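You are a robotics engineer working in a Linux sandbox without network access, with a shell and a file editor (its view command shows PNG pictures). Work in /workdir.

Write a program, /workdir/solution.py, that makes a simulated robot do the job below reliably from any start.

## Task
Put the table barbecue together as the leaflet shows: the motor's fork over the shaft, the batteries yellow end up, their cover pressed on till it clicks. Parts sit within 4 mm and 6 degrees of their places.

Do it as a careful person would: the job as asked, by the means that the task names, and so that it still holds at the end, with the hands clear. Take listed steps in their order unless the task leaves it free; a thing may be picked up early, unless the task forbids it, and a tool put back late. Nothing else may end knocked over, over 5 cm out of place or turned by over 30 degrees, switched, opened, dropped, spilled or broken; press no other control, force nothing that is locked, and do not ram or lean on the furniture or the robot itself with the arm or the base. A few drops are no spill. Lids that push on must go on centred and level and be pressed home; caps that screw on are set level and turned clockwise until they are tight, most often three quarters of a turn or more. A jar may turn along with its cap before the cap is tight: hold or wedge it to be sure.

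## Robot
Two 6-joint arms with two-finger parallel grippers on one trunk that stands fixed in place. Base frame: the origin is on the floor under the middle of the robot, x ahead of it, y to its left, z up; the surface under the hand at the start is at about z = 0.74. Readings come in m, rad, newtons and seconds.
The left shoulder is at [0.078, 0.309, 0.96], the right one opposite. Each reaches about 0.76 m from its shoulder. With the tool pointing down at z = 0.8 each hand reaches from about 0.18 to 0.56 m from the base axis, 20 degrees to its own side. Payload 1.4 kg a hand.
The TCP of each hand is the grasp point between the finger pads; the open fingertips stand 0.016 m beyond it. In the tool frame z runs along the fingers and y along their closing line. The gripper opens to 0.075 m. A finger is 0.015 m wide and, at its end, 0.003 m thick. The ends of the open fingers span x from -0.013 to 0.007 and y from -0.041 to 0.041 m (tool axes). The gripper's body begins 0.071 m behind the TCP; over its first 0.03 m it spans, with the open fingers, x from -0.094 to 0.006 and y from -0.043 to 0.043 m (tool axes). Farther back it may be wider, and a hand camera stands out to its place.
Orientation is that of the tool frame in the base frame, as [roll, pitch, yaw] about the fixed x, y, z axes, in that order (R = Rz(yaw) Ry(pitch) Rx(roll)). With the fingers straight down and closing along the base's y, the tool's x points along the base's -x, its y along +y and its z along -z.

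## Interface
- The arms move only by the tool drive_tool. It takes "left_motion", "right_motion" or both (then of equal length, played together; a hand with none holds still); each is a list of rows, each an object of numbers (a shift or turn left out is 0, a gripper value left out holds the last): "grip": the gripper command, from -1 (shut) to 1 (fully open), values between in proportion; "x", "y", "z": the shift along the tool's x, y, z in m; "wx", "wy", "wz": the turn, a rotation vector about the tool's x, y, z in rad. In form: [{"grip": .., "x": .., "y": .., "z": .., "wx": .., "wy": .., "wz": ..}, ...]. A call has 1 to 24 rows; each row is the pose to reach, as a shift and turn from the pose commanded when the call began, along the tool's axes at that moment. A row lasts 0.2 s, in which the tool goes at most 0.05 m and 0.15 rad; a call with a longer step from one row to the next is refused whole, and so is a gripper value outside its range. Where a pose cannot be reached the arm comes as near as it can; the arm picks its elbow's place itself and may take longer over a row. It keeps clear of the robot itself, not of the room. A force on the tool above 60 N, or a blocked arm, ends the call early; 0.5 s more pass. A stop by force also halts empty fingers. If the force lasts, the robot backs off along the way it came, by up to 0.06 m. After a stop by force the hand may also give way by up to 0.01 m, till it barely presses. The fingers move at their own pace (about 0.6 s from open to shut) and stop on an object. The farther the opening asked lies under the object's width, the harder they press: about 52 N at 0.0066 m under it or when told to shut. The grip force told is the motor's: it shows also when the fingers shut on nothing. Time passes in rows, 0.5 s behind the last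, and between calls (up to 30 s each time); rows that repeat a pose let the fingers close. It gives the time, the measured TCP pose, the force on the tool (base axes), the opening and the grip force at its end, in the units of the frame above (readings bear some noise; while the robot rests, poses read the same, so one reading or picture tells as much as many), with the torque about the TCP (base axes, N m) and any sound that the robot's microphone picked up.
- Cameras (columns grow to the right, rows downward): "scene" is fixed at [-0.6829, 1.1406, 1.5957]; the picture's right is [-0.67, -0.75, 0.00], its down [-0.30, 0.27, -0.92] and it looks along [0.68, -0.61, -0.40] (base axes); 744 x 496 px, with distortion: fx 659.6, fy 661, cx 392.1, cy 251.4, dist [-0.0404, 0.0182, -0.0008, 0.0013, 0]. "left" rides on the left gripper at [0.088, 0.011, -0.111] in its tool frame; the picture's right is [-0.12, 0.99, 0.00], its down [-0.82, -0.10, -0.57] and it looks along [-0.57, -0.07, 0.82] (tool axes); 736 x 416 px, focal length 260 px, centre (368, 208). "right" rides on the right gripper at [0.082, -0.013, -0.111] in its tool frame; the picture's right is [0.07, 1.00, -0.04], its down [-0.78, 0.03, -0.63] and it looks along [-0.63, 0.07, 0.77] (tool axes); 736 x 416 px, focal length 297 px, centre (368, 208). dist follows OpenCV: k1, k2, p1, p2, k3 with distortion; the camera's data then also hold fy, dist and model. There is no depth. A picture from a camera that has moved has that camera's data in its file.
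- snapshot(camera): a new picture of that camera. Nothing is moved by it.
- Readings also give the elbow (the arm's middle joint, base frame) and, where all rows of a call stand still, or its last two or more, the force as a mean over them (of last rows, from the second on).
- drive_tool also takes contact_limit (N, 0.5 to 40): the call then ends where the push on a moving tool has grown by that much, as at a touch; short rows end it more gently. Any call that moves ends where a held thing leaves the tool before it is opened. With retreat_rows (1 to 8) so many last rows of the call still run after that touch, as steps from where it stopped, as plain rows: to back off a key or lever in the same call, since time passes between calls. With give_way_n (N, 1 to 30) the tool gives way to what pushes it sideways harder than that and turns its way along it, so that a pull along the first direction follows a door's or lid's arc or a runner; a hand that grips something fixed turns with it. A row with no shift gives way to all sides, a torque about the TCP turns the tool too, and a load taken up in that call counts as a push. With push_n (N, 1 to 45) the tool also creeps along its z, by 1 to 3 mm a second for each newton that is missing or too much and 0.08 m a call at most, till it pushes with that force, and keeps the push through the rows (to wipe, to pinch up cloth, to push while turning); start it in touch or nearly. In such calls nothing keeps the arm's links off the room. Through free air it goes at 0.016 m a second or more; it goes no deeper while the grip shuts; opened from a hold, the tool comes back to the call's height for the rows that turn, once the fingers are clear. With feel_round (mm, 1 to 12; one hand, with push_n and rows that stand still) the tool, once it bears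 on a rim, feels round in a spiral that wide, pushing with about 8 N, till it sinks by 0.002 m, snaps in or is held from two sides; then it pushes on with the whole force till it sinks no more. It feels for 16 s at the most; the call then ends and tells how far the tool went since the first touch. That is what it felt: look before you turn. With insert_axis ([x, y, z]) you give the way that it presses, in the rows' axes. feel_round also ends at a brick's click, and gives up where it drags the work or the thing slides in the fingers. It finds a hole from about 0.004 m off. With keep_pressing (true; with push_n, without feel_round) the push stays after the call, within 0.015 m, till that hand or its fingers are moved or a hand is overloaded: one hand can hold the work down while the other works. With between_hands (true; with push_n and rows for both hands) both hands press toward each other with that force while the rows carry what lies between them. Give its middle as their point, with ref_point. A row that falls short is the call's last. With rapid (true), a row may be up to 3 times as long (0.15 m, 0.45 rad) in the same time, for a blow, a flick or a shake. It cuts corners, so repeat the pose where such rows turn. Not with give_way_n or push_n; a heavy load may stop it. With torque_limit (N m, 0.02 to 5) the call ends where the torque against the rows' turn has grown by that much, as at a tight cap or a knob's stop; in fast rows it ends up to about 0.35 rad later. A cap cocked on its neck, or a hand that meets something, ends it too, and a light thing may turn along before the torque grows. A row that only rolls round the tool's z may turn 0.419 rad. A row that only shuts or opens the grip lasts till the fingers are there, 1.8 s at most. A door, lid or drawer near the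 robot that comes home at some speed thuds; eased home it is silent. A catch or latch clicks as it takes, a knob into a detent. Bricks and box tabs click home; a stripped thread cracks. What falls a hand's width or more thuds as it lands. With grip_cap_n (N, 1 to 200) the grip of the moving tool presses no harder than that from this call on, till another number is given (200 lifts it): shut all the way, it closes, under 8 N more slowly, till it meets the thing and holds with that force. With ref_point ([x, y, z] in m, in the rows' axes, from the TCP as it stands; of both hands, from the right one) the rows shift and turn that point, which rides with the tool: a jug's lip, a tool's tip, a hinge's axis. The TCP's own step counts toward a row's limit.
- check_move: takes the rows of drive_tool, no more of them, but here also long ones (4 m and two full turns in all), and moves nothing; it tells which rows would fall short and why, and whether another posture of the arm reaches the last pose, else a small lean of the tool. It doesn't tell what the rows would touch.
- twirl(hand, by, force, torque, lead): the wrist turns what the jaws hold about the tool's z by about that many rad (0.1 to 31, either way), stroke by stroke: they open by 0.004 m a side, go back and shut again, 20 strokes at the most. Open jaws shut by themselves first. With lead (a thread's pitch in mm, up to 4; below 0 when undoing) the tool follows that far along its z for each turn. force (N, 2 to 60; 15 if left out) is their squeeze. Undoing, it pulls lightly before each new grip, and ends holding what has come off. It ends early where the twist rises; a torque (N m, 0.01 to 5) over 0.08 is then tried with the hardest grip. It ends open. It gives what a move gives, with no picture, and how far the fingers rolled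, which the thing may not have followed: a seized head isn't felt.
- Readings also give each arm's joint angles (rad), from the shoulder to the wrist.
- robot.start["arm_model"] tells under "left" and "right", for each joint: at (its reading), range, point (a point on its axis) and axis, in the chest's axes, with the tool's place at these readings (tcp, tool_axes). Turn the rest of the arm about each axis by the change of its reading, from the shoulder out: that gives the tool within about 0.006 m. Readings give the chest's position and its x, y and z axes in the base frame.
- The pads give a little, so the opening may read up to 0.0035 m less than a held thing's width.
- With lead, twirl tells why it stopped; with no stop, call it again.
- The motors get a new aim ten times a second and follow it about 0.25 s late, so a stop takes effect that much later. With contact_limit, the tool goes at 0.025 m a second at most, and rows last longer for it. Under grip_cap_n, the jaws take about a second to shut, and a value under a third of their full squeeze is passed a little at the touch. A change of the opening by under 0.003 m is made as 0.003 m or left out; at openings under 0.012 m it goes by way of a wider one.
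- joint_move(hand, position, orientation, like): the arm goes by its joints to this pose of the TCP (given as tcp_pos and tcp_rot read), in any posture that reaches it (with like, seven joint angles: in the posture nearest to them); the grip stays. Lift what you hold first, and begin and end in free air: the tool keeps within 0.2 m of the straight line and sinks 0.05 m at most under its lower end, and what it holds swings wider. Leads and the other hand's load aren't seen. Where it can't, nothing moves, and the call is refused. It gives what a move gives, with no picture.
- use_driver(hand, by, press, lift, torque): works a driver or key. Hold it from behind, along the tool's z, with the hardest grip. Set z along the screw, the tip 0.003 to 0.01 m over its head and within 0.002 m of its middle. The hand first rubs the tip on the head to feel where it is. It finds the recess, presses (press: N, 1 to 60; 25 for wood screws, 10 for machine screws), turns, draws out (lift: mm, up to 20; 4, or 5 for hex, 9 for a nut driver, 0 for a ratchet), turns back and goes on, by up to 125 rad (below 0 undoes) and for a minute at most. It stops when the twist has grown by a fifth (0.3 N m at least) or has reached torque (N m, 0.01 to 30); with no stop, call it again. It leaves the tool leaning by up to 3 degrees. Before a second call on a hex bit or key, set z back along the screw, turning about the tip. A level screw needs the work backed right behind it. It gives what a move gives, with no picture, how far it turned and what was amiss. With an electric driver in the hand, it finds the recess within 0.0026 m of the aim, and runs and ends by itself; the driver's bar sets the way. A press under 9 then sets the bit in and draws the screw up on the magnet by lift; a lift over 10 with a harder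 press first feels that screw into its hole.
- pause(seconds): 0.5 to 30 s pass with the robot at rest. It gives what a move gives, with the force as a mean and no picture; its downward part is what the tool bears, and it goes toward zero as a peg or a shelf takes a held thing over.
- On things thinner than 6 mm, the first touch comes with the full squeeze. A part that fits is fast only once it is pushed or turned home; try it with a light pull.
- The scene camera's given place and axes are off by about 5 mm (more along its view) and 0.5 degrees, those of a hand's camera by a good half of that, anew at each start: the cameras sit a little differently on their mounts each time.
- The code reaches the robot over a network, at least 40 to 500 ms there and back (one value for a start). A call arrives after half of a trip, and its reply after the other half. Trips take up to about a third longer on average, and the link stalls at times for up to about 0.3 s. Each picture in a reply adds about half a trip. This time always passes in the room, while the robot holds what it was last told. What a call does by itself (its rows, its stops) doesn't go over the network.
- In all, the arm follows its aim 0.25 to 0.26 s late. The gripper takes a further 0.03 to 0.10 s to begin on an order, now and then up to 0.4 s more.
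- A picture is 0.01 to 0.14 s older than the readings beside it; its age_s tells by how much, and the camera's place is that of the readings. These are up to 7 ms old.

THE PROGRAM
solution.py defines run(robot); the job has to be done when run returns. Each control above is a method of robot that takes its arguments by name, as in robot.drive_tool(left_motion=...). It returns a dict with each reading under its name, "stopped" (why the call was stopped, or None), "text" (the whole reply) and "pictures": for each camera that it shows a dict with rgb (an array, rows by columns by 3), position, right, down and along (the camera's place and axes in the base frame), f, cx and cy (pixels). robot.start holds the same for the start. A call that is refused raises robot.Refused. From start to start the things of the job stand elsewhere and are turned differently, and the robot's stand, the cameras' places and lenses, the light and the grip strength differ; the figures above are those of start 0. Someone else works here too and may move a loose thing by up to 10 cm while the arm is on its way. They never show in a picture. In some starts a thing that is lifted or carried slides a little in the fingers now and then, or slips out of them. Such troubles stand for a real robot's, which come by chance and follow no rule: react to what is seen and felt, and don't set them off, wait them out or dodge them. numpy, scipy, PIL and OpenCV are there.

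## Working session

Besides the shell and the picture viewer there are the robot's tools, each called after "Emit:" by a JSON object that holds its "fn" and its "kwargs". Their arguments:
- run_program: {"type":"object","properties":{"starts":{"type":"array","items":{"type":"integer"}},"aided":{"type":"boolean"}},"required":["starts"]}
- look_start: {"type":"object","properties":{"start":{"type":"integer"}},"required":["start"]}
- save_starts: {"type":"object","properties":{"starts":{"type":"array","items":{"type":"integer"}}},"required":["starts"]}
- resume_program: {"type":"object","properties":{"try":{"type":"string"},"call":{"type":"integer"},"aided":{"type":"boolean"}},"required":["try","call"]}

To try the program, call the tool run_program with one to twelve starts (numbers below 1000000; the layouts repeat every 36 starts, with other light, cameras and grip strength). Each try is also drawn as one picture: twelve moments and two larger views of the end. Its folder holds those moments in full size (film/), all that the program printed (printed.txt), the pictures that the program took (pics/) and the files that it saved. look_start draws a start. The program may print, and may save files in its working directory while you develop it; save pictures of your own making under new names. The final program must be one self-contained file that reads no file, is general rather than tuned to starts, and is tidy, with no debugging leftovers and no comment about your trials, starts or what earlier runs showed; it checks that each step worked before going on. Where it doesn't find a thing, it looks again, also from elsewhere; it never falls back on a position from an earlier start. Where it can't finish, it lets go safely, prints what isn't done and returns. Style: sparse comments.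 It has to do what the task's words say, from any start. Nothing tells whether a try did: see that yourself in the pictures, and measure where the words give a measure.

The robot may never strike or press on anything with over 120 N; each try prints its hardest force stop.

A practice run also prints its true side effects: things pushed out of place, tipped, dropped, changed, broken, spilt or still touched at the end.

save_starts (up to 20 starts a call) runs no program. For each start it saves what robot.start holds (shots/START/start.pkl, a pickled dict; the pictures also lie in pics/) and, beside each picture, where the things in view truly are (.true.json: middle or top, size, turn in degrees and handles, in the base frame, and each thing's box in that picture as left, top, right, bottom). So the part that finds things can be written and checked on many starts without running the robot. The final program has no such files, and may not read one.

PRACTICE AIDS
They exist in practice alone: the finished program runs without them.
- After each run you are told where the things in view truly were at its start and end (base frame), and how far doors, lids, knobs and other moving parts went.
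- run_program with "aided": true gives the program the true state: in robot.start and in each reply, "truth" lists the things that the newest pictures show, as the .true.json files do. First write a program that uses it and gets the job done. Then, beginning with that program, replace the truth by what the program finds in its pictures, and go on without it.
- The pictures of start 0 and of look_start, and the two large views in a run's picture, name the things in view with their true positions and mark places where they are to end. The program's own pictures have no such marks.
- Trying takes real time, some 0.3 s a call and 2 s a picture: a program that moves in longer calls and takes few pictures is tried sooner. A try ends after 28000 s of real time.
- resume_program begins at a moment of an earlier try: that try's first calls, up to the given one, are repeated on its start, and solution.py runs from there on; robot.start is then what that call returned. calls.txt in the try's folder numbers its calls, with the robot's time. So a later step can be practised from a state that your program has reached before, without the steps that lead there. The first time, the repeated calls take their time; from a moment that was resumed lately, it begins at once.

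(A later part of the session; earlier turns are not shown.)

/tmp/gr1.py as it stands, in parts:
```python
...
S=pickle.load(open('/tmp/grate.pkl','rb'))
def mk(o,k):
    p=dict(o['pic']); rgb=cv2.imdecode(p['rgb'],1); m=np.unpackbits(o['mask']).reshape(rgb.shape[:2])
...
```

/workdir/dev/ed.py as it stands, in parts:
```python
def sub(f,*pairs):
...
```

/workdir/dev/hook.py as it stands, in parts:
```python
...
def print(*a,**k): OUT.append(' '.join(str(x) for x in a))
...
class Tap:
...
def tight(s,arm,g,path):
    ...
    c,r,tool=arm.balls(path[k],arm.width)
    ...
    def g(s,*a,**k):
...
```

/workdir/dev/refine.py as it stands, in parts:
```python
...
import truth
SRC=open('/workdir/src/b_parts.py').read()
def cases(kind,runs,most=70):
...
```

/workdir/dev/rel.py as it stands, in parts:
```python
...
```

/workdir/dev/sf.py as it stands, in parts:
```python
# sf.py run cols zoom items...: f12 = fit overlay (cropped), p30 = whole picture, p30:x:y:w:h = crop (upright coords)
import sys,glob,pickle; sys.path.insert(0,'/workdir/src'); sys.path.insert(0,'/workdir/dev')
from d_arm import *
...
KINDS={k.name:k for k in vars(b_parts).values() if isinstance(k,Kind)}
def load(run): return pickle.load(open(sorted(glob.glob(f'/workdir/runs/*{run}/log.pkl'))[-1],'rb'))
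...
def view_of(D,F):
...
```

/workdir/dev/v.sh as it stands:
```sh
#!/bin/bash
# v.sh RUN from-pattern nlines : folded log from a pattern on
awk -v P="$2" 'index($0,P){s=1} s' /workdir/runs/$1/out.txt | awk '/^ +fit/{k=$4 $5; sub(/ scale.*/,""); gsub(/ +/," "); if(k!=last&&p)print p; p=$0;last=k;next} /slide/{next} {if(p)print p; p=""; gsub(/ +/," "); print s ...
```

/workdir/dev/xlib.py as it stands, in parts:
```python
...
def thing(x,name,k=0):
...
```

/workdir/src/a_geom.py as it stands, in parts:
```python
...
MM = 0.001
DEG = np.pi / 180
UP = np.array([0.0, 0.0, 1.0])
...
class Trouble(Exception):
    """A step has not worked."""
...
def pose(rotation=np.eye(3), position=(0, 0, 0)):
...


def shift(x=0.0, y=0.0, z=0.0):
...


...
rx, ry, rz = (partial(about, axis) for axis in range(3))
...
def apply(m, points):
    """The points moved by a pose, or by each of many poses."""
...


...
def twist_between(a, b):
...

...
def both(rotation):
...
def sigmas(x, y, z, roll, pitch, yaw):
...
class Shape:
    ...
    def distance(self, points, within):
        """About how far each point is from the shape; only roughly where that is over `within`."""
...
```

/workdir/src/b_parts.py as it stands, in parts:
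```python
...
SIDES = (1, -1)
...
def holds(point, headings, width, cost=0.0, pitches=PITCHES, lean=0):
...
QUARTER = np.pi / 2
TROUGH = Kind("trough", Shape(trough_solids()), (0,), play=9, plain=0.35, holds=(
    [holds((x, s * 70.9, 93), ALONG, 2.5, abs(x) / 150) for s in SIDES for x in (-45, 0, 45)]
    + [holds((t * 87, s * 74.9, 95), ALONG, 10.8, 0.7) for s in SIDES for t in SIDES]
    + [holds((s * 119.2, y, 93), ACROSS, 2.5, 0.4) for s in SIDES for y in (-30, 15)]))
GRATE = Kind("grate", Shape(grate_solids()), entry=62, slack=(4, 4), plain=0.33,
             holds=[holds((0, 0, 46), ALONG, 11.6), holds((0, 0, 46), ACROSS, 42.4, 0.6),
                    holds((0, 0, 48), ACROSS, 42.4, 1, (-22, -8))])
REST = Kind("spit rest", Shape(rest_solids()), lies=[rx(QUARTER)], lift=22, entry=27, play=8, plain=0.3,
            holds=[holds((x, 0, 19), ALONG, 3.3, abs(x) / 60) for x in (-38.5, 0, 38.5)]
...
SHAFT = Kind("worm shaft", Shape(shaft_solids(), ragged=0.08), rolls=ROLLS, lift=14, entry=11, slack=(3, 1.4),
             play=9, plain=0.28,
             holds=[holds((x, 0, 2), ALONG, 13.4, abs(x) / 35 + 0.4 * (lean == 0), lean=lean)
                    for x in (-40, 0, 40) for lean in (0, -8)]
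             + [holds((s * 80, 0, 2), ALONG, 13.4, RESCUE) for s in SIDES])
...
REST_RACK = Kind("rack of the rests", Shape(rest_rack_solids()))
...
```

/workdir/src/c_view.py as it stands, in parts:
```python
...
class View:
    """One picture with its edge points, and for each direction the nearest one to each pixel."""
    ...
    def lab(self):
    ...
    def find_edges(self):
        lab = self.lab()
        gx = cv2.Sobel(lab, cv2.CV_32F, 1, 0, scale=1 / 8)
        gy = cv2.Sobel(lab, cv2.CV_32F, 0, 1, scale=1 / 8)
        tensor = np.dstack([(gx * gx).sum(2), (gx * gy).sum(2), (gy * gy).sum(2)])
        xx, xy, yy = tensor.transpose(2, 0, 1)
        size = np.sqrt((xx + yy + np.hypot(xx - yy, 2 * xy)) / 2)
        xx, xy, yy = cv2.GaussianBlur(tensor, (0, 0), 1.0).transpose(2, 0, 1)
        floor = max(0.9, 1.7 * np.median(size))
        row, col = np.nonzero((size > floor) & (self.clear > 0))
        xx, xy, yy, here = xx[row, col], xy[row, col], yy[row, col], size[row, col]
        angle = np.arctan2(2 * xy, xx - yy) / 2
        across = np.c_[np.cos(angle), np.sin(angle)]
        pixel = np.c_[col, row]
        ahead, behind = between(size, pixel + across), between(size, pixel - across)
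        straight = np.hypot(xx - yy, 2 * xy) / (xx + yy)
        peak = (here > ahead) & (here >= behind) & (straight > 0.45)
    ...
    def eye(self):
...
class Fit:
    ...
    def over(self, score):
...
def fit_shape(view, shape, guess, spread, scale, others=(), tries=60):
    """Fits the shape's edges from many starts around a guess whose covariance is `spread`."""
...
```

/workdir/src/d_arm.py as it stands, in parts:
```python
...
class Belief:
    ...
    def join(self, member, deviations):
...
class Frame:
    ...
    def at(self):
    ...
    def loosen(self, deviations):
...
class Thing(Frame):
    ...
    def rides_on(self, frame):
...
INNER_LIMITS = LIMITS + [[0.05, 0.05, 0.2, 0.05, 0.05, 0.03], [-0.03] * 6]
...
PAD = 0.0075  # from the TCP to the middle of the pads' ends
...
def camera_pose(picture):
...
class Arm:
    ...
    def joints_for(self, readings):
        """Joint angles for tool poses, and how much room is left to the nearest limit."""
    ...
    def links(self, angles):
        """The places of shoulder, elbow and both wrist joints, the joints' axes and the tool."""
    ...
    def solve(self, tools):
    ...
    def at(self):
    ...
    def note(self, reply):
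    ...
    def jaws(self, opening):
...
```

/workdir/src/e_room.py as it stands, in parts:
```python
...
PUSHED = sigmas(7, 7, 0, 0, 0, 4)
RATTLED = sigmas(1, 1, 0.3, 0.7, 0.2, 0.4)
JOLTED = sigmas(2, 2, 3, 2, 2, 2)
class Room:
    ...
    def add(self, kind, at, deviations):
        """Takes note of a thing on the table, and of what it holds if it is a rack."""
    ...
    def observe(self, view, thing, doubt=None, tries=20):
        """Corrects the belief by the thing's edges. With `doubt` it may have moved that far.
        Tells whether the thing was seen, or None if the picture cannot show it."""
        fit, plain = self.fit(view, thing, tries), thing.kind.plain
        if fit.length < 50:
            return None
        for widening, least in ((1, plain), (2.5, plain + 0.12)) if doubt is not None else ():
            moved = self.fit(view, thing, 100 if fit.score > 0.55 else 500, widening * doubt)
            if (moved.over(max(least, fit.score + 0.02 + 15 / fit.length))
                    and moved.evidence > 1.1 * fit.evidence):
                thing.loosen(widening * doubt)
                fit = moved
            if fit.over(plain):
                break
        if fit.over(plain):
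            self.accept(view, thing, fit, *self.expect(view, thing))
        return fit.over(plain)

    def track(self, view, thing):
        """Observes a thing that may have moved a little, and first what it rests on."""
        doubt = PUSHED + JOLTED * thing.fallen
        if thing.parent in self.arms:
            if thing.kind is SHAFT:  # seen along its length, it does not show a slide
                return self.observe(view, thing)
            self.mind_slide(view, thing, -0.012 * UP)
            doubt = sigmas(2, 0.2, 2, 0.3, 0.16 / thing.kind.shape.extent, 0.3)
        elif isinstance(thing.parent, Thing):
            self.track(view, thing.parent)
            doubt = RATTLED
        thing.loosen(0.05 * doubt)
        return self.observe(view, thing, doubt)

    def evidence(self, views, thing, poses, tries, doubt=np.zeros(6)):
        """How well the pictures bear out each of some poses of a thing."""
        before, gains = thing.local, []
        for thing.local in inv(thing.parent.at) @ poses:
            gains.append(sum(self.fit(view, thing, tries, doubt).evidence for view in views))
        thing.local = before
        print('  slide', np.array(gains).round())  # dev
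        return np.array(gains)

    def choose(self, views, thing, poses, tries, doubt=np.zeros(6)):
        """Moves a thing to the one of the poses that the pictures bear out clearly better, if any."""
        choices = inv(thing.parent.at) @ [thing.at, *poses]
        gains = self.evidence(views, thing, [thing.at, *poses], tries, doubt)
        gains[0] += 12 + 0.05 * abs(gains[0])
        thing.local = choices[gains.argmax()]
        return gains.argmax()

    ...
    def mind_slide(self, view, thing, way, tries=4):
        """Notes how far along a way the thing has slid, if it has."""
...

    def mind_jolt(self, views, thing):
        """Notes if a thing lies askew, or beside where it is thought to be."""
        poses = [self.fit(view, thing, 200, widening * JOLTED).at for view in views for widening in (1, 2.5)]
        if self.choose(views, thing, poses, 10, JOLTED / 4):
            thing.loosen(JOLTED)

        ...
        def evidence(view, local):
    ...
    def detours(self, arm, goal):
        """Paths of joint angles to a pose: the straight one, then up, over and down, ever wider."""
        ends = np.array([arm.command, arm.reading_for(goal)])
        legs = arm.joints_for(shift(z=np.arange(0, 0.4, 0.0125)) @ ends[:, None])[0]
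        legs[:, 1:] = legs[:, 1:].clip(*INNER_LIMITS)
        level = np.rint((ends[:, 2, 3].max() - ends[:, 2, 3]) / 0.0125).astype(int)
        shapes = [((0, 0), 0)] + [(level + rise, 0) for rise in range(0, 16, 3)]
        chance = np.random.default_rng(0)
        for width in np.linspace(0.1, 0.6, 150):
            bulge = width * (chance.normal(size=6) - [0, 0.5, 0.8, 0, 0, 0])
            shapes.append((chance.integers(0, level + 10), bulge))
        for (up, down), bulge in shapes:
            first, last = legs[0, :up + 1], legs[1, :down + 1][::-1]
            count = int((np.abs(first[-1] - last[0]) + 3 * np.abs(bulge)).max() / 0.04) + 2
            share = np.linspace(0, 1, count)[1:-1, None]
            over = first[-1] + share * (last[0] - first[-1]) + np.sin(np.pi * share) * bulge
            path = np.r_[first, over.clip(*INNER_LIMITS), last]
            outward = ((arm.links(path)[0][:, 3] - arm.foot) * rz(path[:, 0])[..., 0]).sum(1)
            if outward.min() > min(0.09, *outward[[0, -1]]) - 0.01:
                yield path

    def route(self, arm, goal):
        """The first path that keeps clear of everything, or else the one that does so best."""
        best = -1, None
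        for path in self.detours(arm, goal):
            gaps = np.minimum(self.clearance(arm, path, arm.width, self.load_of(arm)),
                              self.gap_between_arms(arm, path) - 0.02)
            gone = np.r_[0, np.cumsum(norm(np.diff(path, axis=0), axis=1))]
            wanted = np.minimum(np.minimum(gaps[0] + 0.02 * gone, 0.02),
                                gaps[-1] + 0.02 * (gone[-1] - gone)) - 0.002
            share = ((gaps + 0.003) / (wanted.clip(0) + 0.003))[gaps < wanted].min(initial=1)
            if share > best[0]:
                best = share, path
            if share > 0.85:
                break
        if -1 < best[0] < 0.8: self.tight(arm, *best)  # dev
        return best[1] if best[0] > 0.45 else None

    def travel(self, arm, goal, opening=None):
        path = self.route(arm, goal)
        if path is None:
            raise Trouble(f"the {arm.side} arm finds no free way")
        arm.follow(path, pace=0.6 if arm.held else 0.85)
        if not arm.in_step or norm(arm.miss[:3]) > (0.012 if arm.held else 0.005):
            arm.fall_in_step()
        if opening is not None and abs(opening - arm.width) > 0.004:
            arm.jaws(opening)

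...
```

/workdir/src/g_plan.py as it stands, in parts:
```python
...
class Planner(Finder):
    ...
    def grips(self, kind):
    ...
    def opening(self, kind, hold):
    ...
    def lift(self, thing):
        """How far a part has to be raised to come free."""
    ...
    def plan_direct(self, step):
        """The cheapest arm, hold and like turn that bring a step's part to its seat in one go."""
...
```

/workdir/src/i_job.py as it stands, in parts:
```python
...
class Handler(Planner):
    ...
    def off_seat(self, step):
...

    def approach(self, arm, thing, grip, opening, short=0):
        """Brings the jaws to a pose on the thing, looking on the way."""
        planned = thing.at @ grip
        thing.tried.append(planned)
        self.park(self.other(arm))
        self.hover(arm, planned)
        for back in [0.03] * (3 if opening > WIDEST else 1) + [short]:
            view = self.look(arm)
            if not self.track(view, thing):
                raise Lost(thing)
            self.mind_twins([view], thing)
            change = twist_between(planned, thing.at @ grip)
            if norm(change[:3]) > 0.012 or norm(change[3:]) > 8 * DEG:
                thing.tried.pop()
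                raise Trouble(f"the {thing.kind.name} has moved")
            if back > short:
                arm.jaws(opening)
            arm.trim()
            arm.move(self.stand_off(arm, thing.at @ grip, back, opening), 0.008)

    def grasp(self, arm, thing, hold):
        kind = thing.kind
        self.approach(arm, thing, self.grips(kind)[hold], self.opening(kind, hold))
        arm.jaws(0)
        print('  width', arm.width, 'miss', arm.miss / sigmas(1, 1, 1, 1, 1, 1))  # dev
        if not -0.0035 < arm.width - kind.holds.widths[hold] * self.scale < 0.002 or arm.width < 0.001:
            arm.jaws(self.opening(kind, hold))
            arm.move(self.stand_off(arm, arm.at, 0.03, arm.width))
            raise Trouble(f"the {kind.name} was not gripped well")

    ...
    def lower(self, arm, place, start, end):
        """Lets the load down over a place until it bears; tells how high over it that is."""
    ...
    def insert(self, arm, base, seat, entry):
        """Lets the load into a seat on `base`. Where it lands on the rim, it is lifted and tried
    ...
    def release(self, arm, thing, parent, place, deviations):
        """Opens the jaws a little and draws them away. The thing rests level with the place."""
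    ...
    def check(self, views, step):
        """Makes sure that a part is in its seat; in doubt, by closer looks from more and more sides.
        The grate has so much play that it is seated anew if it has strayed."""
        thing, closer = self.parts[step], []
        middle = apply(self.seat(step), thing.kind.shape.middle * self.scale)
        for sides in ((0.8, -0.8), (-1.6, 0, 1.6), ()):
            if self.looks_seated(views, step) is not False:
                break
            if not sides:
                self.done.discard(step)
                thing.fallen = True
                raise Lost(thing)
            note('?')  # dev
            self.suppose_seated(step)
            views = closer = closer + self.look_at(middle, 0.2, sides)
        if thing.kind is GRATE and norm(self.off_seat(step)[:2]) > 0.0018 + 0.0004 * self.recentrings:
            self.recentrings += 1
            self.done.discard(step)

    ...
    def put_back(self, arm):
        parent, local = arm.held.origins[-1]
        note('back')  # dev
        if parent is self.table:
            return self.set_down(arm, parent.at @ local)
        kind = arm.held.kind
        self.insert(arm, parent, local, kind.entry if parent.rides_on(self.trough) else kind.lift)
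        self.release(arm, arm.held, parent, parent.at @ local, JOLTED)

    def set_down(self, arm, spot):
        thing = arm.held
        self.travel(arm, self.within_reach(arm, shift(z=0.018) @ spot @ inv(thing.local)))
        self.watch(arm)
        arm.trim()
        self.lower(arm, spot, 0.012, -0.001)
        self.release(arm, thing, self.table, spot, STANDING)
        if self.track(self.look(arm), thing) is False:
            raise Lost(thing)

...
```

```bash
cd /workdir && cat > /tmp/gr2.py <<'EOF'
import sys; sys.path.insert(0,'/tmp')
from gr1 import *
import c_view,inspect,textwrap
src=textwrap.dedent(inspect.getsource(View.find_edges)); lab=textwrap.dedent(inspect.getsource(View.lab))
for fl,sg in (('max(0.9, 1.7 * np.median(size))',.6),('max(0.4, 2.6 * np.percentile(size,20))',.6),('max(0.3, 2.6 * np.percentile(size,20))',1.0),('max(0.3, 2.6 * np.percentile(size,20))',1.4),('max(0.3, 4 * np.percentile(size,10))',1.0)):
    exec(src.replace('max(0.9, 1.7 * np.median(size))','self.fl = '+fl),c_view.__dict__); View.find_edges=c_view.find_edges
    exec(lab.replace('0.6',str(sg)),c_view.__dict__); View.lab=c_view.lab
    E=[]
    for o in S:
        v=mk(o,1); g=o['trough']@shift(z=.0477*o['scale']); B=both(g[:3,:3])*sigmas(2.4,2.4,.5,.4,.3,.6)
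        f=fit_shape(v,GRATE.shape,g,B@B.T,o['scale'],[(TROUGH.shape,o['trough']@pose(np.eye(3)*o['scale']))],60)
        E.append([*(apply(inv(g)@f.at,[0,0,.027])[:2]/MM-o['rel'][:2]),f.score,v.fl])
    E=np.array(E); e=norm(E[:,:2],axis=1); m=np.array([o['run'][-2:]=='29' for o in S])
    print(fl,sg,'err',np.percentile(e,[50,80,90,95,100]).round(1),'score',np.percentile(E[:,2],[0,5,10,25,50]).round(2),'floor',E[m,3].mean().round(2),E[~m,3].mean().round(2),[(S[i]['run'][-2:],S[i]['p']) for i in np.nonzero(e>3)[0]])
EOF
python /tmp/gr2.py
```

```text
max(0.9, 1.7 * np.median(size)) 0.6 err [0.9 1.7 2.2 3.3 5.5] score [0.24 0.27 0.37 0.41 0.46] floor 1.29 1.36 [('40', 158), ('29', 77), ('29', 80), ('29', 88), ('29', 108), ('29', 140), ('29', 172), ('32', 108)]
max(0.4, 2.6 * np.percentile(size,20)) 0.6 err [0.9 1.4 2.2 3.3 4.6] score [0.25 0.3  0.39 0.48 0.52] floor 0.94 1.08 [('29', 77), ('29', 80), ('29', 88), ('29', 108), ('29', 140), ('29', 172), ('32', 108)]
max(0.3, 2.6 * np.percentile(size,20)) 1.0 err [0.9 1.6 2.1 3.3 5.3] score [0.23 0.3  0.36 0.43 0.46] floor 0.7 0.79 [('40', 158), ('29', 77), ('29', 80), ('29', 88), ('29', 108), ('29', 140), ('29', 172)]
max(0.3, 2.6 * np.percentile(size,20)) 1.4 err [0.9 1.8 2.3 3.6 6.8] score [0.19 0.24 0.28 0.32 0.37] floor 0.58 0.64 [('29', 77), ('29', 80), ('29', 88), ('29', 108), ('29', 140), ('29', 161), ('29', 169), ('29', 172)]
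max(0.3, 4 * np.percentile(size,10)) 1.0 err [0.9 1.6 2.1 3.2 5.3] score [0.19 0.26 0.31 0.4  0.45] floor 0.78 0.9 [('40', 158), ('29', 77), ('29', 80), ('29', 88), ('29', 108), ('29', 140), ('29', 172)]
```

```bash
cd /workdir && cat > /tmp/e2.py <<'EOF'
import sys; sys.path.insert(0,'/workdir/dev')
from ed import sub
sub('src/e_room.py',
("        legs = arm.joints_for(shift(z=np.arange(0, 0.4, 0.0125))","            count = int("),
'''        slopes = np.multiply.outer([UP, (0.4, 0, 1)], np.arange(0, 0.4, 0.0125)).mT
        legs = arm.joints_for(pose(position=slopes) @ ends[:, None, None])[0]
        legs[:, :, 1:] = legs[:, :, 1:].clip(*INNER_LIMITS)
        level = np.rint((ends[:, 2, 3].max() - ends[:, 2, 3]) / 0.0125).astype(int)
        shapes = [((0, 0), (0, 0), 0)] + [(slant, level + rise, 0) for slant in ((0, 0), (1, 0))
                                          for rise in range(0, 16, 3)]
        chance = np.random.default_rng(0)
        for width in np.linspace(0.1, 0.6, 150):
            bulge = width * (chance.normal(size=6) - [0, 0.5, 0.8, 0, 0, 0])
            shapes.append((chance.integers(0, 3, 2) // 2, chance.integers(0, level + 10), bulge))
        for slant, (up, down), bulge in shapes:
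            first, last = legs[0, slant[0], :up + 1], legs[1, slant[1], :down + 1][::-1]
''',
('        """The first path that keeps clear of everything',"            gaps = np.minimum(self.clearance"),
'''        """The first path that keeps clear of everything and the load about level, or else the one
        that does so best."""
        plans = []
        for path in self.detours(arm, goal):
''',
("            if share > best[0]:","    def travel("),
'''            ups = arm.links(path)[2][:, 2, :3]
            tilts = np.arccos((ups @ ups[0]).clip(-1, 1)) * bool(arm.held)
            swing = max(0, tilts.max() - tilts[-1] - 0.45)
            if share > 0.45:
                plans.append((0.5 * swing + 0.01 * gone[-1] - min(share, 0.85), path))
            if share > 0.85 and not swing:
                break
        if plans and min(p[0] for p in plans) > -0.72: self.tight(arm, *min(plans, key=lambda plan: plan[0]))  # dev
        return min(plans, key=lambda plan: plan[0])[1] if plans else None

''',
"""        fit, plain = self.fit(view, thing, tries), thing.kind.plain
""",
"""        shaded = thing.kind is GRATE and isinstance(thing.parent, Thing)
        fit, plain = self.fit(view, thing, tries), thing.kind.plain - 0.11 * shaded
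""",
('        """Observes a thing that may have moved a little',"    def evidence("),
'''        """Observes a thing that may have moved a little, and first what it rests on, which
        vouches for it if it is hidden."""
        doubt, vouched = PUSHED + JOLTED * thing.fallen, None
        if thing.parent in self.arms:
            self.mind_swivel(view, thing, thing.parent.at @ shift(z=PAD), sigmas(1, 0, 1, 0, 1.5, 0))
            if thing.kind is SHAFT:  # seen along its length, it does not show a slide
                return self.observe(view, thing)
            self.mind_slide(view, thing, -0.012 * UP)
            doubt = sigmas(2, 0.2, 2, 0.3, 0.16 / thing.kind.shape.extent, 0.3)
        elif isinstance(thing.parent, Thing):
            doubt, vouched = RATTLED, self.track(view, thing.parent)
            if thing.parent.kind is REST_RACK:
                foot = thing.at @ pose(rz(QUARTER), -0.018 * UP)
                self.mind_swivel(view, thing, foot, sigmas(0, 1, 0, 1.5, 0, 0))
        thing.loosen(0.05 * doubt)
        seen = self.observe(view, thing, doubt)
        return vouched if seen is None else seen

''',
"    def mind_jolt(",
'''    def mind_swivel(self, view, thing, pivot, doubt):
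        """Notes how far the thing has turned about a pivot's y axis, if it has."""
        turns = pose(ry(np.outer(SIDES, np.arange(4, 21, 4)).ravel() * DEG))
        was = thing.at  # dev
        if self.choose([view], thing, pivot @ turns @ inv(pivot) @ thing.at, 10, doubt, 0.3):
            note(f'swivel{norm(twist_between(was, thing.at)[3:]) / DEG:.0f}')  # dev
            thing.loosen(doubt)

    def mind_jolt(''',
"    def choose(self, views, thing, poses, tries, doubt=np.zeros(6)):","    def choose(self, views, thing, poses, tries, doubt=np.zeros(6), margin=0.05):",
"12 + 0.05 * abs(gains[0])","12 + margin * abs(gains[0])")
sub('src/i_job.py',
"    def approach(self, arm, thing, grip, opening, short=0):","    def approach(self, arm, thing, grip, opening, short=0, rise=0):",
"""                raise Trouble(f"the {thing.kind.name} has moved")
""",
"""                raise Trouble(f"the {thing.kind.name} has moved")
            if arm.solve(shift(z=np.array([0, rise])) @ thing.at @ grip)[1].min() < 0:
                raise Trouble(f"the {thing.kind.name} is out of the {arm.side} arm's reach")
""",
("        self.approach(arm, thing, self.grips(kind)[hold]","            arm.jaws(self.opening(kind, hold))"),
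'''        self.approach(arm, thing, self.grips(kind)[hold], self.opening(kind, hold), rise=self.lift(thing))
        blocked = norm(arm.miss[:3]) > 0.007
        if not blocked:
            arm.jaws(0)
        print('  width', arm.width, 'miss', arm.miss / sigmas(1, 1, 1, 1, 1, 1))  # dev
        gripped = -0.0035 < arm.width - kind.holds.widths[hold] * self.scale < 0.002 and arm.width > 0.001
        if blocked or not gripped:
''',
"""        if thing.kind is GRATE and norm(self.off_seat(step)[:2]) > 0.0018 + 0.0004 * self.recentrings:
""",
"""        strayed = thing.kind is GRATE and norm(self.off_seat(step)[:2]) > 0.0018 + 0.0007 * self.recentrings
        if strayed and self.docked and np.isfinite(self.plan_direct(step)[0]):
""",
("        parent, local = arm.held.origins[-1]","    def set_down("),
'''        thing, (parent, local) = arm.held, arm.held.origins[-1]
        note('back')  # dev
        *aside, height = thing.at[:3, 3] - (parent.at @ local)[:3, 3]
        if norm(aside) < 0.005 and height < self.lift(thing) - 0.008:
            self.lower(arm, parent.at @ local, height, 0)
        elif parent is self.table:
            return self.set_down(arm, parent.at @ local)
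        else:
            self.insert(arm, parent, local, thing.kind.entry if parent.rides_on(self.trough) else thing.kind.lift)
        self.release(arm, thing, parent, parent.at @ local, JOLTED)

''')
EOF
python /tmp/e2.py; grep -h "width.*miss" runs/02[48]*/out.txt | python -c "
import sys,re,numpy as np
m=[np.linalg.norm([float(x) for x in re.findall(r'-?\d+\.\d*',l.split('miss')[1])[:3]]) for l in sys.stdin]; print(len(m),np.sort(m)[-12:].round(1))"
cat > /tmp/sw.py <<'EOF'
import sys,pickle,glob; sys.path.insert(0,'/workdir/dev')
from sf import *
np.set_printoptions(linewidth=200,suppress=True)
for f in sys.argv[1:]:
    D=pickle.load(open(f'/workdir/runs/{f}/log.pkl','rb')); seen=set(); n=0; R=[]
    for F in D['fits']:
        p=F['pic']; key=(p,F['kind'])
        if key in seen or F['kind'] not in KINDS or not KINDS[F['kind']].entry or p<35: continue
        seen.add(key); c=list(D['log'][p][2]['pictures'])[0]
        if c=='scene': continue
        r=[r for _,_,r in D['log'][:p] if 'left_gripper_width' in r][-1]
        tool=pose(Rotation.from_euler('xyz',r[c+'_tcp_rot']).as_matrix(),r[c+'_tcp_pos']); tool=F['camera']@inv(camera_pose(D['log'][p][2]['pictures'][c]))@tool
        sh=KINDS[F['kind']].shape; held=r[c+'_grip_force']>20 and sh.distance(apply(inv(F['guess'])@tool,[[0,0,.0075]])/F['scale'],.02)[0]<.004
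        if held: piv=tool@shift(z=PAD); B=both(tool[:3,:3])*sigmas(1,0,1,0,1.5,0)
        elif F['kind']=='spit rest' and (p,'rack of the rests') in seen: piv=F['guess']@pose(rz(np.pi/2),-.018*UP); B=both(F['guess'][:3,:3])*sigmas(0,1,0,1.5,0,0)
        else: continue
        v,O=view_of(D,F); A=np.r_[0,np.outer(SIDES,np.arange(4,21,4)).ravel()]
        fs=[fit_shape(v,sh,piv@pose(ry(a*DEG))@inv(piv)@F['guess'],F['spread']+B@B.T,F['scale'],O,10) for a in A]; g=np.array([x.evidence for x in fs]); n+=1; k=g.argmax()
        if g[k]>g[0]+12+.15*abs(g[0]): R.append(f"p{p} {F['kind'].split()[-1]}{'' if held else 'R'} {A[k]}>{norm(twist_between(F['guess'],fs[k].at)[3:])/DEG:.0f} {g[0]:.0f}>{g[k]:.0f} s{fs[0].score:.2f}>{fs[k].score:.2f}")
    print(f,n,'; '.join(R),flush=True)
EOF
(OMP_NUM_THREADS=1 python /tmp/sw.py 028_start21 028_start23 028_start31 024_start40 > /tmp/o1 &  OMP_NUM_THREADS=1 python /tmp/sw.py 028_start30 028_start28 028_start32 024_start42 >/tmp/o2; wait); cut -c1-1200 /tmp/o1 /tmp/o2
```

```text
239 [ 2.2  2.3  2.4  2.5  2.5  3.   3.1  3.1  4.  13.  17.1 18.7]
028_start21 76 p256 shaft -16>16 57>84 s0.40>0.48; p258 shaft -12>12 53>83 s0.39>0.47; p617 spit -12>7 132>173 s0.57>0.64
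028_start23 69 p233 shaft -20>20 31>52 s0.34>0.41
028_start31 53 p310 cover -4>3 171>219 s0.95>0.95; p312 cover -4>3 171>218 s0.95>0.95; p333 cover -4>3 169>217 s0.95>0.95; p354 cover -4>3 170>216 s0.95>0.94
024_start40 71 p49 grate 8>7 418>778 s0.38>0.46; p51 grate 8>8 585>818 s0.43>0.47; p64 grate 8>10 440>781 s0.38>0.45; p225 rest 12>13 212>304 s0.62>0.62; p243 rest 20>21 157>250 s0.56>0.59; p409 cover 12>10 184>405 s0.93>0.89; p413 cover 12>9 185>414 s0.93>0.91
028_start30 4 p48 grate -12>12 112>884 s0.29>0.60; p50 grate -8>12 98>832 s0.29>0.58; p74 grate -16>16 15>903 s0.26>0.61
028_start28 71 p213 rest 12>9 271>401 s0.63>0.72; p218 rest 8>9 185>305 s0.52>0.63; p244 shaft -4>3 79>104 s0.42>0.47
028_start32 74 p48 grate 16>17 589>742 s0.49>0.43; p50 grate 20>19 630>942 s0.51>0.43; p151 grate -4>3 434>655 s0.43>0.52; p328 shaft -12>11 26>62 s0.31>0.40
024_start42 63 p208 shaft 4>3 58>79 s0.39>0.44; p234 motor -4>1 221>292 s0.58>0.69
```

```bash
cd /workdir && python dev/sf.py 028_start28 2 0 f1136 f1140 f1148 f1156; python dev/rel.py 024_start40 grate 44 52;  grep -c "width.*miss.* 1[0-9]\.[0-9]* " runs/02[48]*/out.txt | grep -v ":0"
```

```text
46 [-81.2  19.9 213.7] 24 t12
47 [-16.6  -3.4 137.4] 0 t5
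50 [ -4.7  -1.5 141.5] -1 t1
runs/024_start51/out.txt:1
runs/028_start28/out.txt:1
runs/028_start30/out.txt:1
```

View /workdir/view/a.png

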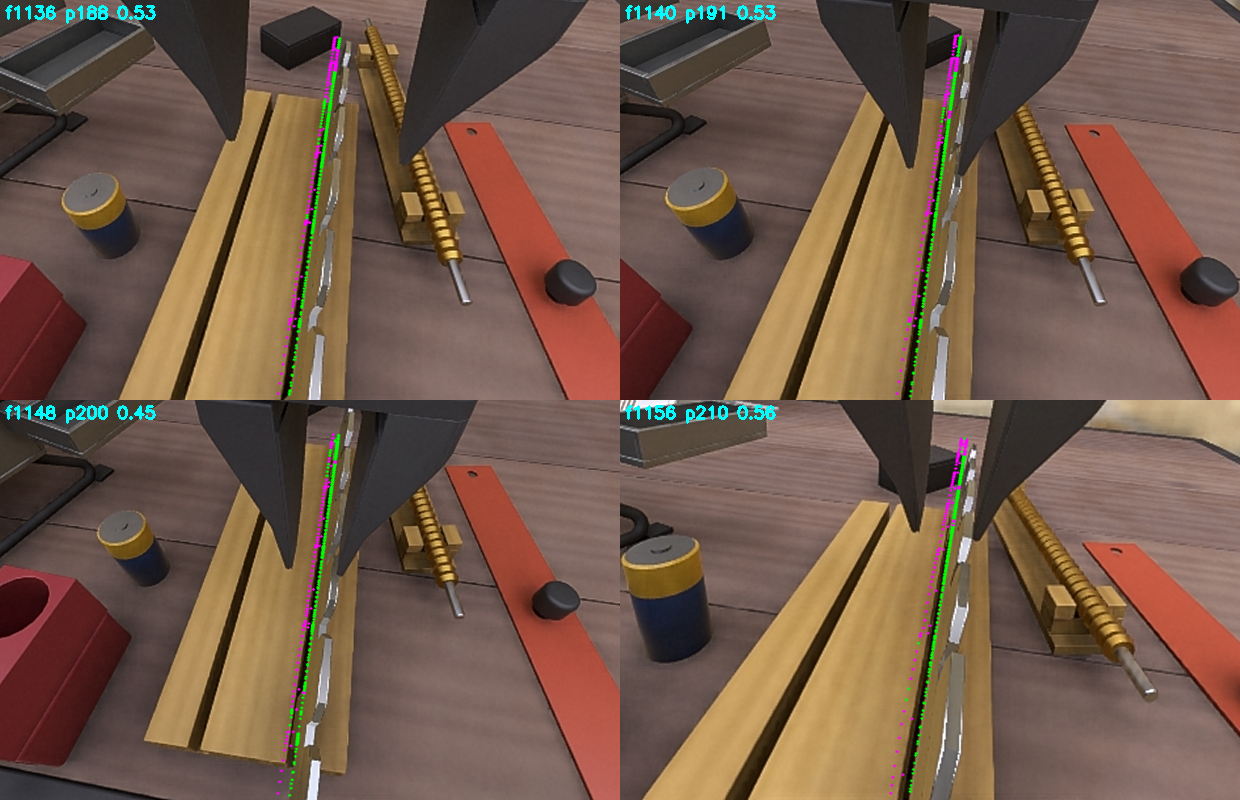

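```bash
cd /workdir && cat > /tmp/e3.py <<'EOF'
import sys; sys.path.insert(0,'/workdir/dev')
from ed import sub
sub('src/e_room.py',
"""            if thing.parent.kind is REST_RACK:
                foot = thing.at @ pose(rz(QUARTER), -0.018 * UP)
                self.mind_swivel(view, thing, foot, sigmas(0, 1, 0, 1.5, 0, 0))
""","",
"self.mind_swivel(view, thing, thing.parent.at @ shift(z=PAD), sigmas(1, 0, 1, 0, 1.5, 0))","self.mind_swivel(view, thing)",
("    def mind_swivel(","    def mind_jolt("),
'''    def mind_swivel(self, view, thing):
        """Notes if a load has clearly turned between the pads."""
        pads, doubt = thing.parent.at @ shift(z=PAD), sigmas(1, 0, 1, 0, 1.5, 0)
        turns = pose(ry(np.r_[0, np.outer(SIDES, np.arange(4, 25, 4)).ravel()] * DEG))
        fits = self.fits(view, thing, pads @ turns @ inv(pads) @ thing.at, 10, doubt)
        best = max(fits, key=lambda fit: fit.evidence)
        if best.over(fits[0].score + 0.15) and best.evidence > fits[0].evidence + 80:
            note(f'swivel{norm(twist_between(best.at, thing.at)[3:]) / DEG:.0f}')  # dev
            thing.local = inv(thing.parent.at) @ best.at
            thing.loosen(doubt)

''',
("    def evidence(self, views, thing, poses","        choices = inv(thing.parent.at) @ [thing.at"),
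'''    def fits(self, view, thing, poses, tries, doubt):
        """Fits a thing from each of some poses."""
        before, fits = thing.local, []
        for thing.local in inv(thing.parent.at) @ poses:
            fits.append(self.fit(view, thing, tries, doubt))
        thing.local = before
        return fits

    def evidence(self, views, thing, poses, tries, doubt=np.zeros(6)):
        """How well the pictures bear out each of some poses of a thing."""
        gains = np.zeros(len(poses))
        for view in views:
            gains += [fit.evidence for fit in self.fits(view, thing, poses, tries, doubt)]
        print('  slide', gains.round())  # dev
        return gains

    def choose(self, views, thing, poses, tries, doubt=np.zeros(6)):
        """Moves a thing to the one of the poses that the pictures bear out clearly better, if any."""
''',
"12 + margin * abs(gains[0])","12 + 0.05 * abs(gains[0])")
sub('src/b_parts.py',"lift=22, entry=27, play=8, plain=0.3,","lift=22, entry=27, plain=0.3,")
EOF
python /tmp/e3.py; X=down dev/v.sh 024_start51 "$(grep -B12 'width.*miss.* 1[0-9]\.[0-9]* ' runs/024_start51/out.txt | grep NOTE | tail -n 1)" 9; python /tmp/sp.py 2>&1 | head -3; cat dev/endoff.py; for r in 21 23 28 31 32; do grep -h " end " runs/028_start$r/out.txt | grep -v "spit \[True\]\|battery \[True\]\|rest \[True\]\|grate" | sed 's/  */ /g' | tr '\n' ';' ; echo; done
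```

```text
NOTE cover:r27@30 391
 fit 1597 pic 392 battery cover 0.83/462 d [ 1. 1.3 -0.5 -0.1 -0.6 0.2]
 fit 1599 pic 395 battery cover 0.81/517 d [ 0.1 -1.6 -0.2 -0.1 -0.6 0. ]
 width 0.0 miss [10.04 -7.27 13.98 -2.5 -2.36 -0.38]
NOTE [the battery cover was not gripped well #400] 400
STATE 399
 cost 5.2 0.0
NOTE aside 400
NOTE cover:r29@47 400
Traceback (most recent call last):
  File "/tmp/sp.py", line 5, in <module>
    name=sys.argv[1]
# endoff.py RUN: last truth of each part in the trough's axes (aided runs)
import sys,pickle,glob; sys.path.insert(0,'/workdir/src')
from b_parts import *
np.set_printoptions(precision=1,suppress=True,linewidth=200)
for run in sys.argv[1:]:
    D=pickle.load(open(sorted(glob.glob(f'/workdir/runs/*{run}/log.pkl'))[-1],'rb')); T={}
    for _,_,r in D['log']:
        N={}
        for a in r.get('truth') or []: N.setdefault(a['name'].split()[-1],[]).append(a)
        T.update(N)
    t=T['trough'][0]; s=t['size'][0]/.312
    M=pose(rz(t['yaw']*DEG),(*t['centre'][:2],t['foot_top_z'][0]+.002))@shift(-.025*s,-.0225*s)
    print(run,s,t)
    for n in ('grate','rest','shaft','motor','battery','cover','spit','guard'):
        for a in T[n]: print(' ',n,apply(inv(M),a['centre'])/s/MM,round(wrap(a['yaw']-t['yaw'],360),1),a.get('tilt'))
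 end worm shaft [True] [ 2.1 0.3 -6.2 0. 3.4 -0.5]; end worm shaft [True, True] [ 2.4 -0. -0.1 -0. 0. -0.2]; end motor [True] [ 0.1 0.6 0.3 -0. 0.2 -0.1]; end battery cover [True] [-0.4 -0.7 0.3 0.1 0. 0.2]; end battery cover [True] [-0.5 -1. -0.3 0.1 0.1 -0. ]; end spit rest [True, True] [ 0.5 -0.5 -0.2 0.2 -0. 0.4]; end spit rest [True, True] [ 0.5 -0.6 -0.1 -0.2 0.1 0.3]; end battery cover [True, True] [-0.4 -0.6 -0.3 -0. -0. 0.1]; end spit [True, True] [ 0.2 -0.5 -0.1 0. 0.1 -0.7]; end spit [True, True] [-0.3 0. -0.9 -0. -0.2 -0.8]; end spit [True, True] [ 1.1 -0.1 -0.2 0. 0. -0.6]; end spit [True, True] [ 0.2 0.7 -0.2 -0. -0. -0.4]; end spit [True, True] [ 0.8 1. -0.1 -0. 0. -0.8]; end cog guard [True] [-0.5 -0.5 0.2 0.3 0. 0. ];
 end spit rest [True, True] [-0.1 -0.4 -0.3 0.2 0. 0. ]; end worm shaft [True] [ 0.1 0.5 -0.1 0. -0. -0. ]; end motor [True] [-0.4 -0.2 0.3 0. 0.1 0. ]; end battery [None] [-0.5 -0.5 -0. 0. -0. 0. ]; end battery cover [True] [-0.1 -0.3 -0.1 0.3 -0. 0.4]; end battery cover [True] [-0.4 -0.2 -0.2 -0. 0.2 0.1]; end spit rest [True, True] [-0.6 -0.1 -0.2 0.5 -0. 0.1]; end spit rest [True, True] [-0. -0.4 -0.2 -0.1 0.1 -0. ]; end battery cover [True, True] [-0.4 -0.2 -0.3 0. -0. 0.3]; end cog guard [True] [-0.3 0.1 0.5 0.1 0.1 -0.1];
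 end worm shaft [True] [-0.7 0.7 0. 0. 0. 0.1]; end motor [True] [ 0.1 0.2 0.1 -0. 0.1 -0.1]; end battery cover [True] [-0.1 0.5 -0.1 0. 0. 0.1]; end battery cover [True] [-0.5 0.4 -0.2 0. 0.1 -0.1]; end spit rest [True, True] [ 0.5 0.2 -0.2 0.2 -0.1 -0.1]; end spit rest [True, True] [-0.4 -0.2 -0.1 -0.1 0. 0. ]; end battery cover [None, True] [-0.5 0.4 -0.2 0.2 0. 0.1]; end cog guard [True] [-0.2 0.2 0.1 -0. -0. 0.1];
 end worm shaft [True] [-0.7 1.1 0.1 0. 0. 0. ]; end motor [True] [-0.3 -0.3 0.2 0. 0.1 0.1]; end battery cover [True] [-0. 0.4 0.2 0. 0. -0.2]; end battery cover [True] [-0.2 0.4 -0.1 -0. 0.1 -0.2]; end spit rest [True, True] [-0.3 -0.2 -0.2 -0.4 -0. -0.1]; end spit rest [True, True] [ 0.3 0.6 -0. -0.2 0.1 0.2]; end battery cover [None, True] [-0.2 0.5 -0.2 0. 0.1 0. ]; end battery cover [None, True] [-0.2 0.5 -0.3 0.1 0.1 0. ]; end spit [True, True] [-1.1 0.8 -0.1 0. 0.1 -0.2]; end spit [True, True] [ 0.4 0.8 -0.1 0. -0.1 0.1]; end spit [True, True] [ 1.9 1.3 -0.1 -0. -0.2 -0.1]; end spit [True, True] [ 1.7 1.3 -0.1 0. -0.1 0.1]; end spit [True, True] [ 1. 1.4 -0. 0. -0.2 -0.1]; end cog guard [True] [0.1 0.5 0.1 0.1 0.1 0.1];
 end worm shaft [True] [-0.4 0.4 0. 0. 0. -0.1]; end motor [True] [-0.3 0.2 0.4 0.3 0. 0.2]; end battery cover [True] [-0.2 0.4 -0.1 0.2 0. 0.9]; end battery cover [True] [ 0.3 0.6 -0.3 -0. -0. 0.4]; end spit rest [True, True] [ 0.2 0.2 -0.2 0.4 -0. 0.1]; end spit rest [True, True] [ 0.4 -0.4 -0.2 -0.2 0.1 -0.1]; end battery cover [True, True] [ 0.4 0.5 -0.4 0. 0. 0.4]; end cog guard [True] [-0.1 0.1 0.5 0.3 0.1 -0.1];
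```

```bash
cd /workdir && cat > dev/eo.py <<'EOF'
# eo.py RUNS: compact end offsets from seats (aided runs)
import sys,pickle,glob; sys.path.insert(0,'/workdir/src')
from b_parts import *
for f in sorted(sum([glob.glob(f'/workdir/runs/{r}*/log.pkl') for r in sys.argv[1:]],[])):
    D=pickle.load(open(f,'rb')); T={}
    for _,_,r in D['log']:
        N={}
        for a in r.get('truth') or []: N.setdefault(a['name'].split()[-1],[]).append(a)
        for k,v in N.items():
            if k!='spit' or len(v)==6: T[k]=v
    t=T['trough'][0]; s=t['size'][0]/.312
    M=pose(rz(t['yaw']*DEG),(*t['centre'][:2],t['foot_top_z'][0]+.002))@shift(-.025*s,-.0225*s)
    P=lambda n:np.array([apply(inv(M),a['centre'])/s/MM for a in T[n]])
    sp=P('spit'); sp=sp[np.argsort(-sp[:,0])]
    print(f.split('/')[3][1:],'spit y',(sp[:,1]+38.7).round(1),'shaft',P('shaft')[0,0].round(1),'grate',P('grate')[0,:2].round(1),'guard',(P('guard')[0,:2]-[0,113.8]).round(1))
EOF
python dev/eo.py 028_start2[138] 028_start3[12] 024; python dev/rel.py 028_start28 spit 555 630 | awk '{print $1, $(NF-4),$(NF-3),$(NF-2),$(NF-1),$NF, "|", $2,$3,$4,$5,$6}' | tail -n 28;  X=XX dev/v.sh 028_start28 "spit:l3@10" 30 | cut -c1-100
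```

```text
24_start40 spit y [2.5 2.8 1.5 4.6 3.3 5.6] shaft -2.9 grate [-0.1  0.4] guard [-0.8 -0.3]
24_start42 spit y [3.3 2.5 2.4 1.7 1.8 2.9] shaft 1.3 grate [2.  1.2] guard [0.1 0.1]
24_start43 spit y [ -97.7 -144.4 -190.1 -236.8 -282.5 -328.3] shaft -3.2 grate [ 0.6 -0. ] guard [ 94.5 467. ]
24_start48 spit y [3.4 2.4 2.6 3.9 1.2 2.2] shaft -3.1 grate [ 1.  -0.1] guard [-1.7 -0.2]
24_start49 spit y [3.3 2.8 3.2 3.6 3.1 4.8] shaft 2.0 grate [-1.9  0. ] guard [-1.3 -0.5]
24_start51 spit y [2.6 3.2 1.2 1.9 2.6 5.2] shaft 1.9 grate [-0.9  0.9] guard [-0.8  0.4]
24_start54 spit y [3.7 3.  2.3 2.5 4.  3.2] shaft -3.3 grate [ 0.4 -0.9] guard [-1.9 -0.9]
24_start55 spit y [2.2 2.  1.9 1.6 2.4 4.1] shaft -3.7 grate [0.4 0.5] guard [-1.9 -0.6]
28_start21 spit y [-1.  -0.5  0.7 -0.9 -0.6  0.8] shaft 1.5 grate [ 1.3 -0.8] guard [-1.1 -0.7]
28_start23 spit y [0.2 0.8 1.4 1.  1.9 1.5] shaft 1.7 grate [-0.2 -0.3] guard [-0.4  1. ]
28_start28 spit y [-2.   2.6  1.5  1.   0.5  0.3] shaft -0.8 grate [ 0.7 -0.2] guard [-1.6 -0.4]
28_start31 spit y [-2.7  0.6  3.6  3.7  2.7  3. ] shaft 1.2 grate [-1.4 -0.1] guard [-1.1  0.5]
28_start32 spit y [1.7 1.6 0.3 1.6 1.5 2.3] shaft -0.7 grate [ 0.6 -0.8] guard [0.1 0.4]
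555 96.7 -40.7 132.9] 0 t9 | [-56.1 -37.5 168.5] 0 t9
557 96.7 -40.7 132.9] 0 t9 | [-56.1 -37.5 163.7] 1 t9
559 96.7 -40.7 132.9] 0 t9 | [-57.6 -39.1 157. ] 0
560 96.7 -40.7 132.9] 0 t9 | [-57.6 -39.1 153.1] 0 t9
561 96.7 -40.7 132.9] 0 t9 | [-57. -37.9 149.3] 0 t9
562 96.7 -40.7 132.9] 0 t9 | [-57.6 -39.1 144.4] 0 t9
563 96.7 -40.7 132.9] 0 t9 | [-57. -37.9 141.6] 0 t9
564 96.7 -40.7 132.9] 0 t9 | [-57. -37.9 136.7] 0 t9
565 96.7 -40.7 132.9] 0 t9 | [-57.9 -38.2 134.8] 0 t9
567 96.7 -40.7 132.9] 0 t9 | [-57.9 -38.2 132.9] 0 t9
581 96.7 -40.7 132.9] 0 t9 | [-95.3 -40.2 171.4] 1 t9
583 96.7 -40.7 132.9] 0 t9 | [-95.1 -38.1 163.7] 1 t9
585 96.7 -40.7 132.9] 0 t9 | [-96. -38.4 156. ] 0
586 96.7 -40.7 132.9] 0 t9 | [-96. -38.4 152.1] 0 t9
587 96.7 -40.7 132.9] 0 t9 | [-96. -38.4 147.3] 0 t9
588 96.7 -40.7 132.9] 0 t9 | [-96.4 -37.5 143.5] 0 t9
589 96.7 -40.7 132.9] 0 t9 | [-96. -38.4 139.6] 0 t9
590 96.7 -40.7 132.9] 0 t9 | [-96.4 -37.5 137.7] 0 t9
591 96.7 -40.7 132.9] 0 t9 | [-96. -38.4 132.9] 0 t9
NOTE spit:l3@10 520
 fit 1804 pic 521 rack of the spits 0.78/3135 d [ 0.4 0.2 0. -0. -0.1 0. ]
 fit 1806 pic 521 spit 0.56/709 d [ 0.2 -0.2 -0.5 0. 0.1 -0.1]
 fit 1808 pic 524 rack of the spits 0.77/3373 d [ 0.1 -0.2 0. 0. -0. -0. ]
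 fit 1810 pic 524 spit 0.58/562 d [ 0. -0. -0.2 -0. -0. 0.2]
 width 0.0039 miss [-0.14 -0.53 1.06 -0.08 -0.07 0.02]
 offset [-0.02 0.38 0.88 -0.06 0.08 0.03]
 fit 1811 pic 527 spit 0.60/472 d [ 0.2 -0.1 0.2 0. 0. -0.1]
STATE 528
 fit 1813 pic 530 trough 0.49/4718 d [0.5 1.5 0.2 0.1 0.1 0.2]
 fit 1824 pic 530 spit 0.68/464 d [-0.1 0.2 0.7 -0.1 -0.3 0.1]
 over [-0. -0.] [-0.06 -0.54 30.98 -0.13 -0.17 0.14] miss [-0.27 -0.48 1.3 -0.2 -0.12 0.14] [ 1.8 -2
 fit 1826 pic 532 trough 0.52/4651 d [-0.2 -0.3 -0.1 0. 0.1 0. ]
 fit 1837 pic 532 spit 0.64/473 d [ 0.2 -0. -0. -0. -0.1 0. ]
 over [-0. -0.] [ 1.06 -0.45 25.26 -0.02 0.02 0.02] miss [ 0.82 -0.8 0.59 -0.02 0.02 0.01] [ 5.2 -4.
 over [-0. -0.] [ 0.01 0.6 20.7 -0.03 0.02 0.02] miss [ 0.22 0.56 0. -0.02 0.02 0.02] [ 1.7 -2. -0.4
 down 16 [ 0.58 -0.37 1.42 -0.06 -0.08 0.02] [-0.9 -0.5 0.1]
 down 12 [ 0.19 0.49 -0.27 -0.01 0.03 0.02] [-4. 2.4 -1.2]
 down 8 [ 0.9 0.35 1.54 -0.11 -0.06 0.06] [-0.6 0.4 0.5]
 down 4 [ 0.6 -0.29 1.05 -0.11 -0.06 0.01] [-0.1 -0.6 0. ]
 down 0 [ 0.61 0.16 1.64 -0.11 -0.06 0.01] [ 0.1 -0.5 -0.3]
 fit 1839 pic 540 trough 0.51/4570 d [ 0. -0.3 0.1 -0.1 -0.1 -0.1]
 fit 1850 pic 540 spit 0.63/475 d [-0. 0. 0.4 -0.2 -0.6 0. ]
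 lowered [ 0.2 0.3 1.5 0. -0.3 0.1]
 fit 1852 pic 545 trough 0.50/4106 d [-1.2 -0.5 -0.3 0.1 0.1 -0.2]
 fit 1858 pic 545 spit 0.72/646 d [-0. -0.5 -0.2 0. 0.1 -0. ]
 end spit [True] [ 0.3 -0.1 -0.1 -0. 0.1 -0. ]
STATE 545
 cost 0.1 0.1
NOTE spit:l3@10 546
```

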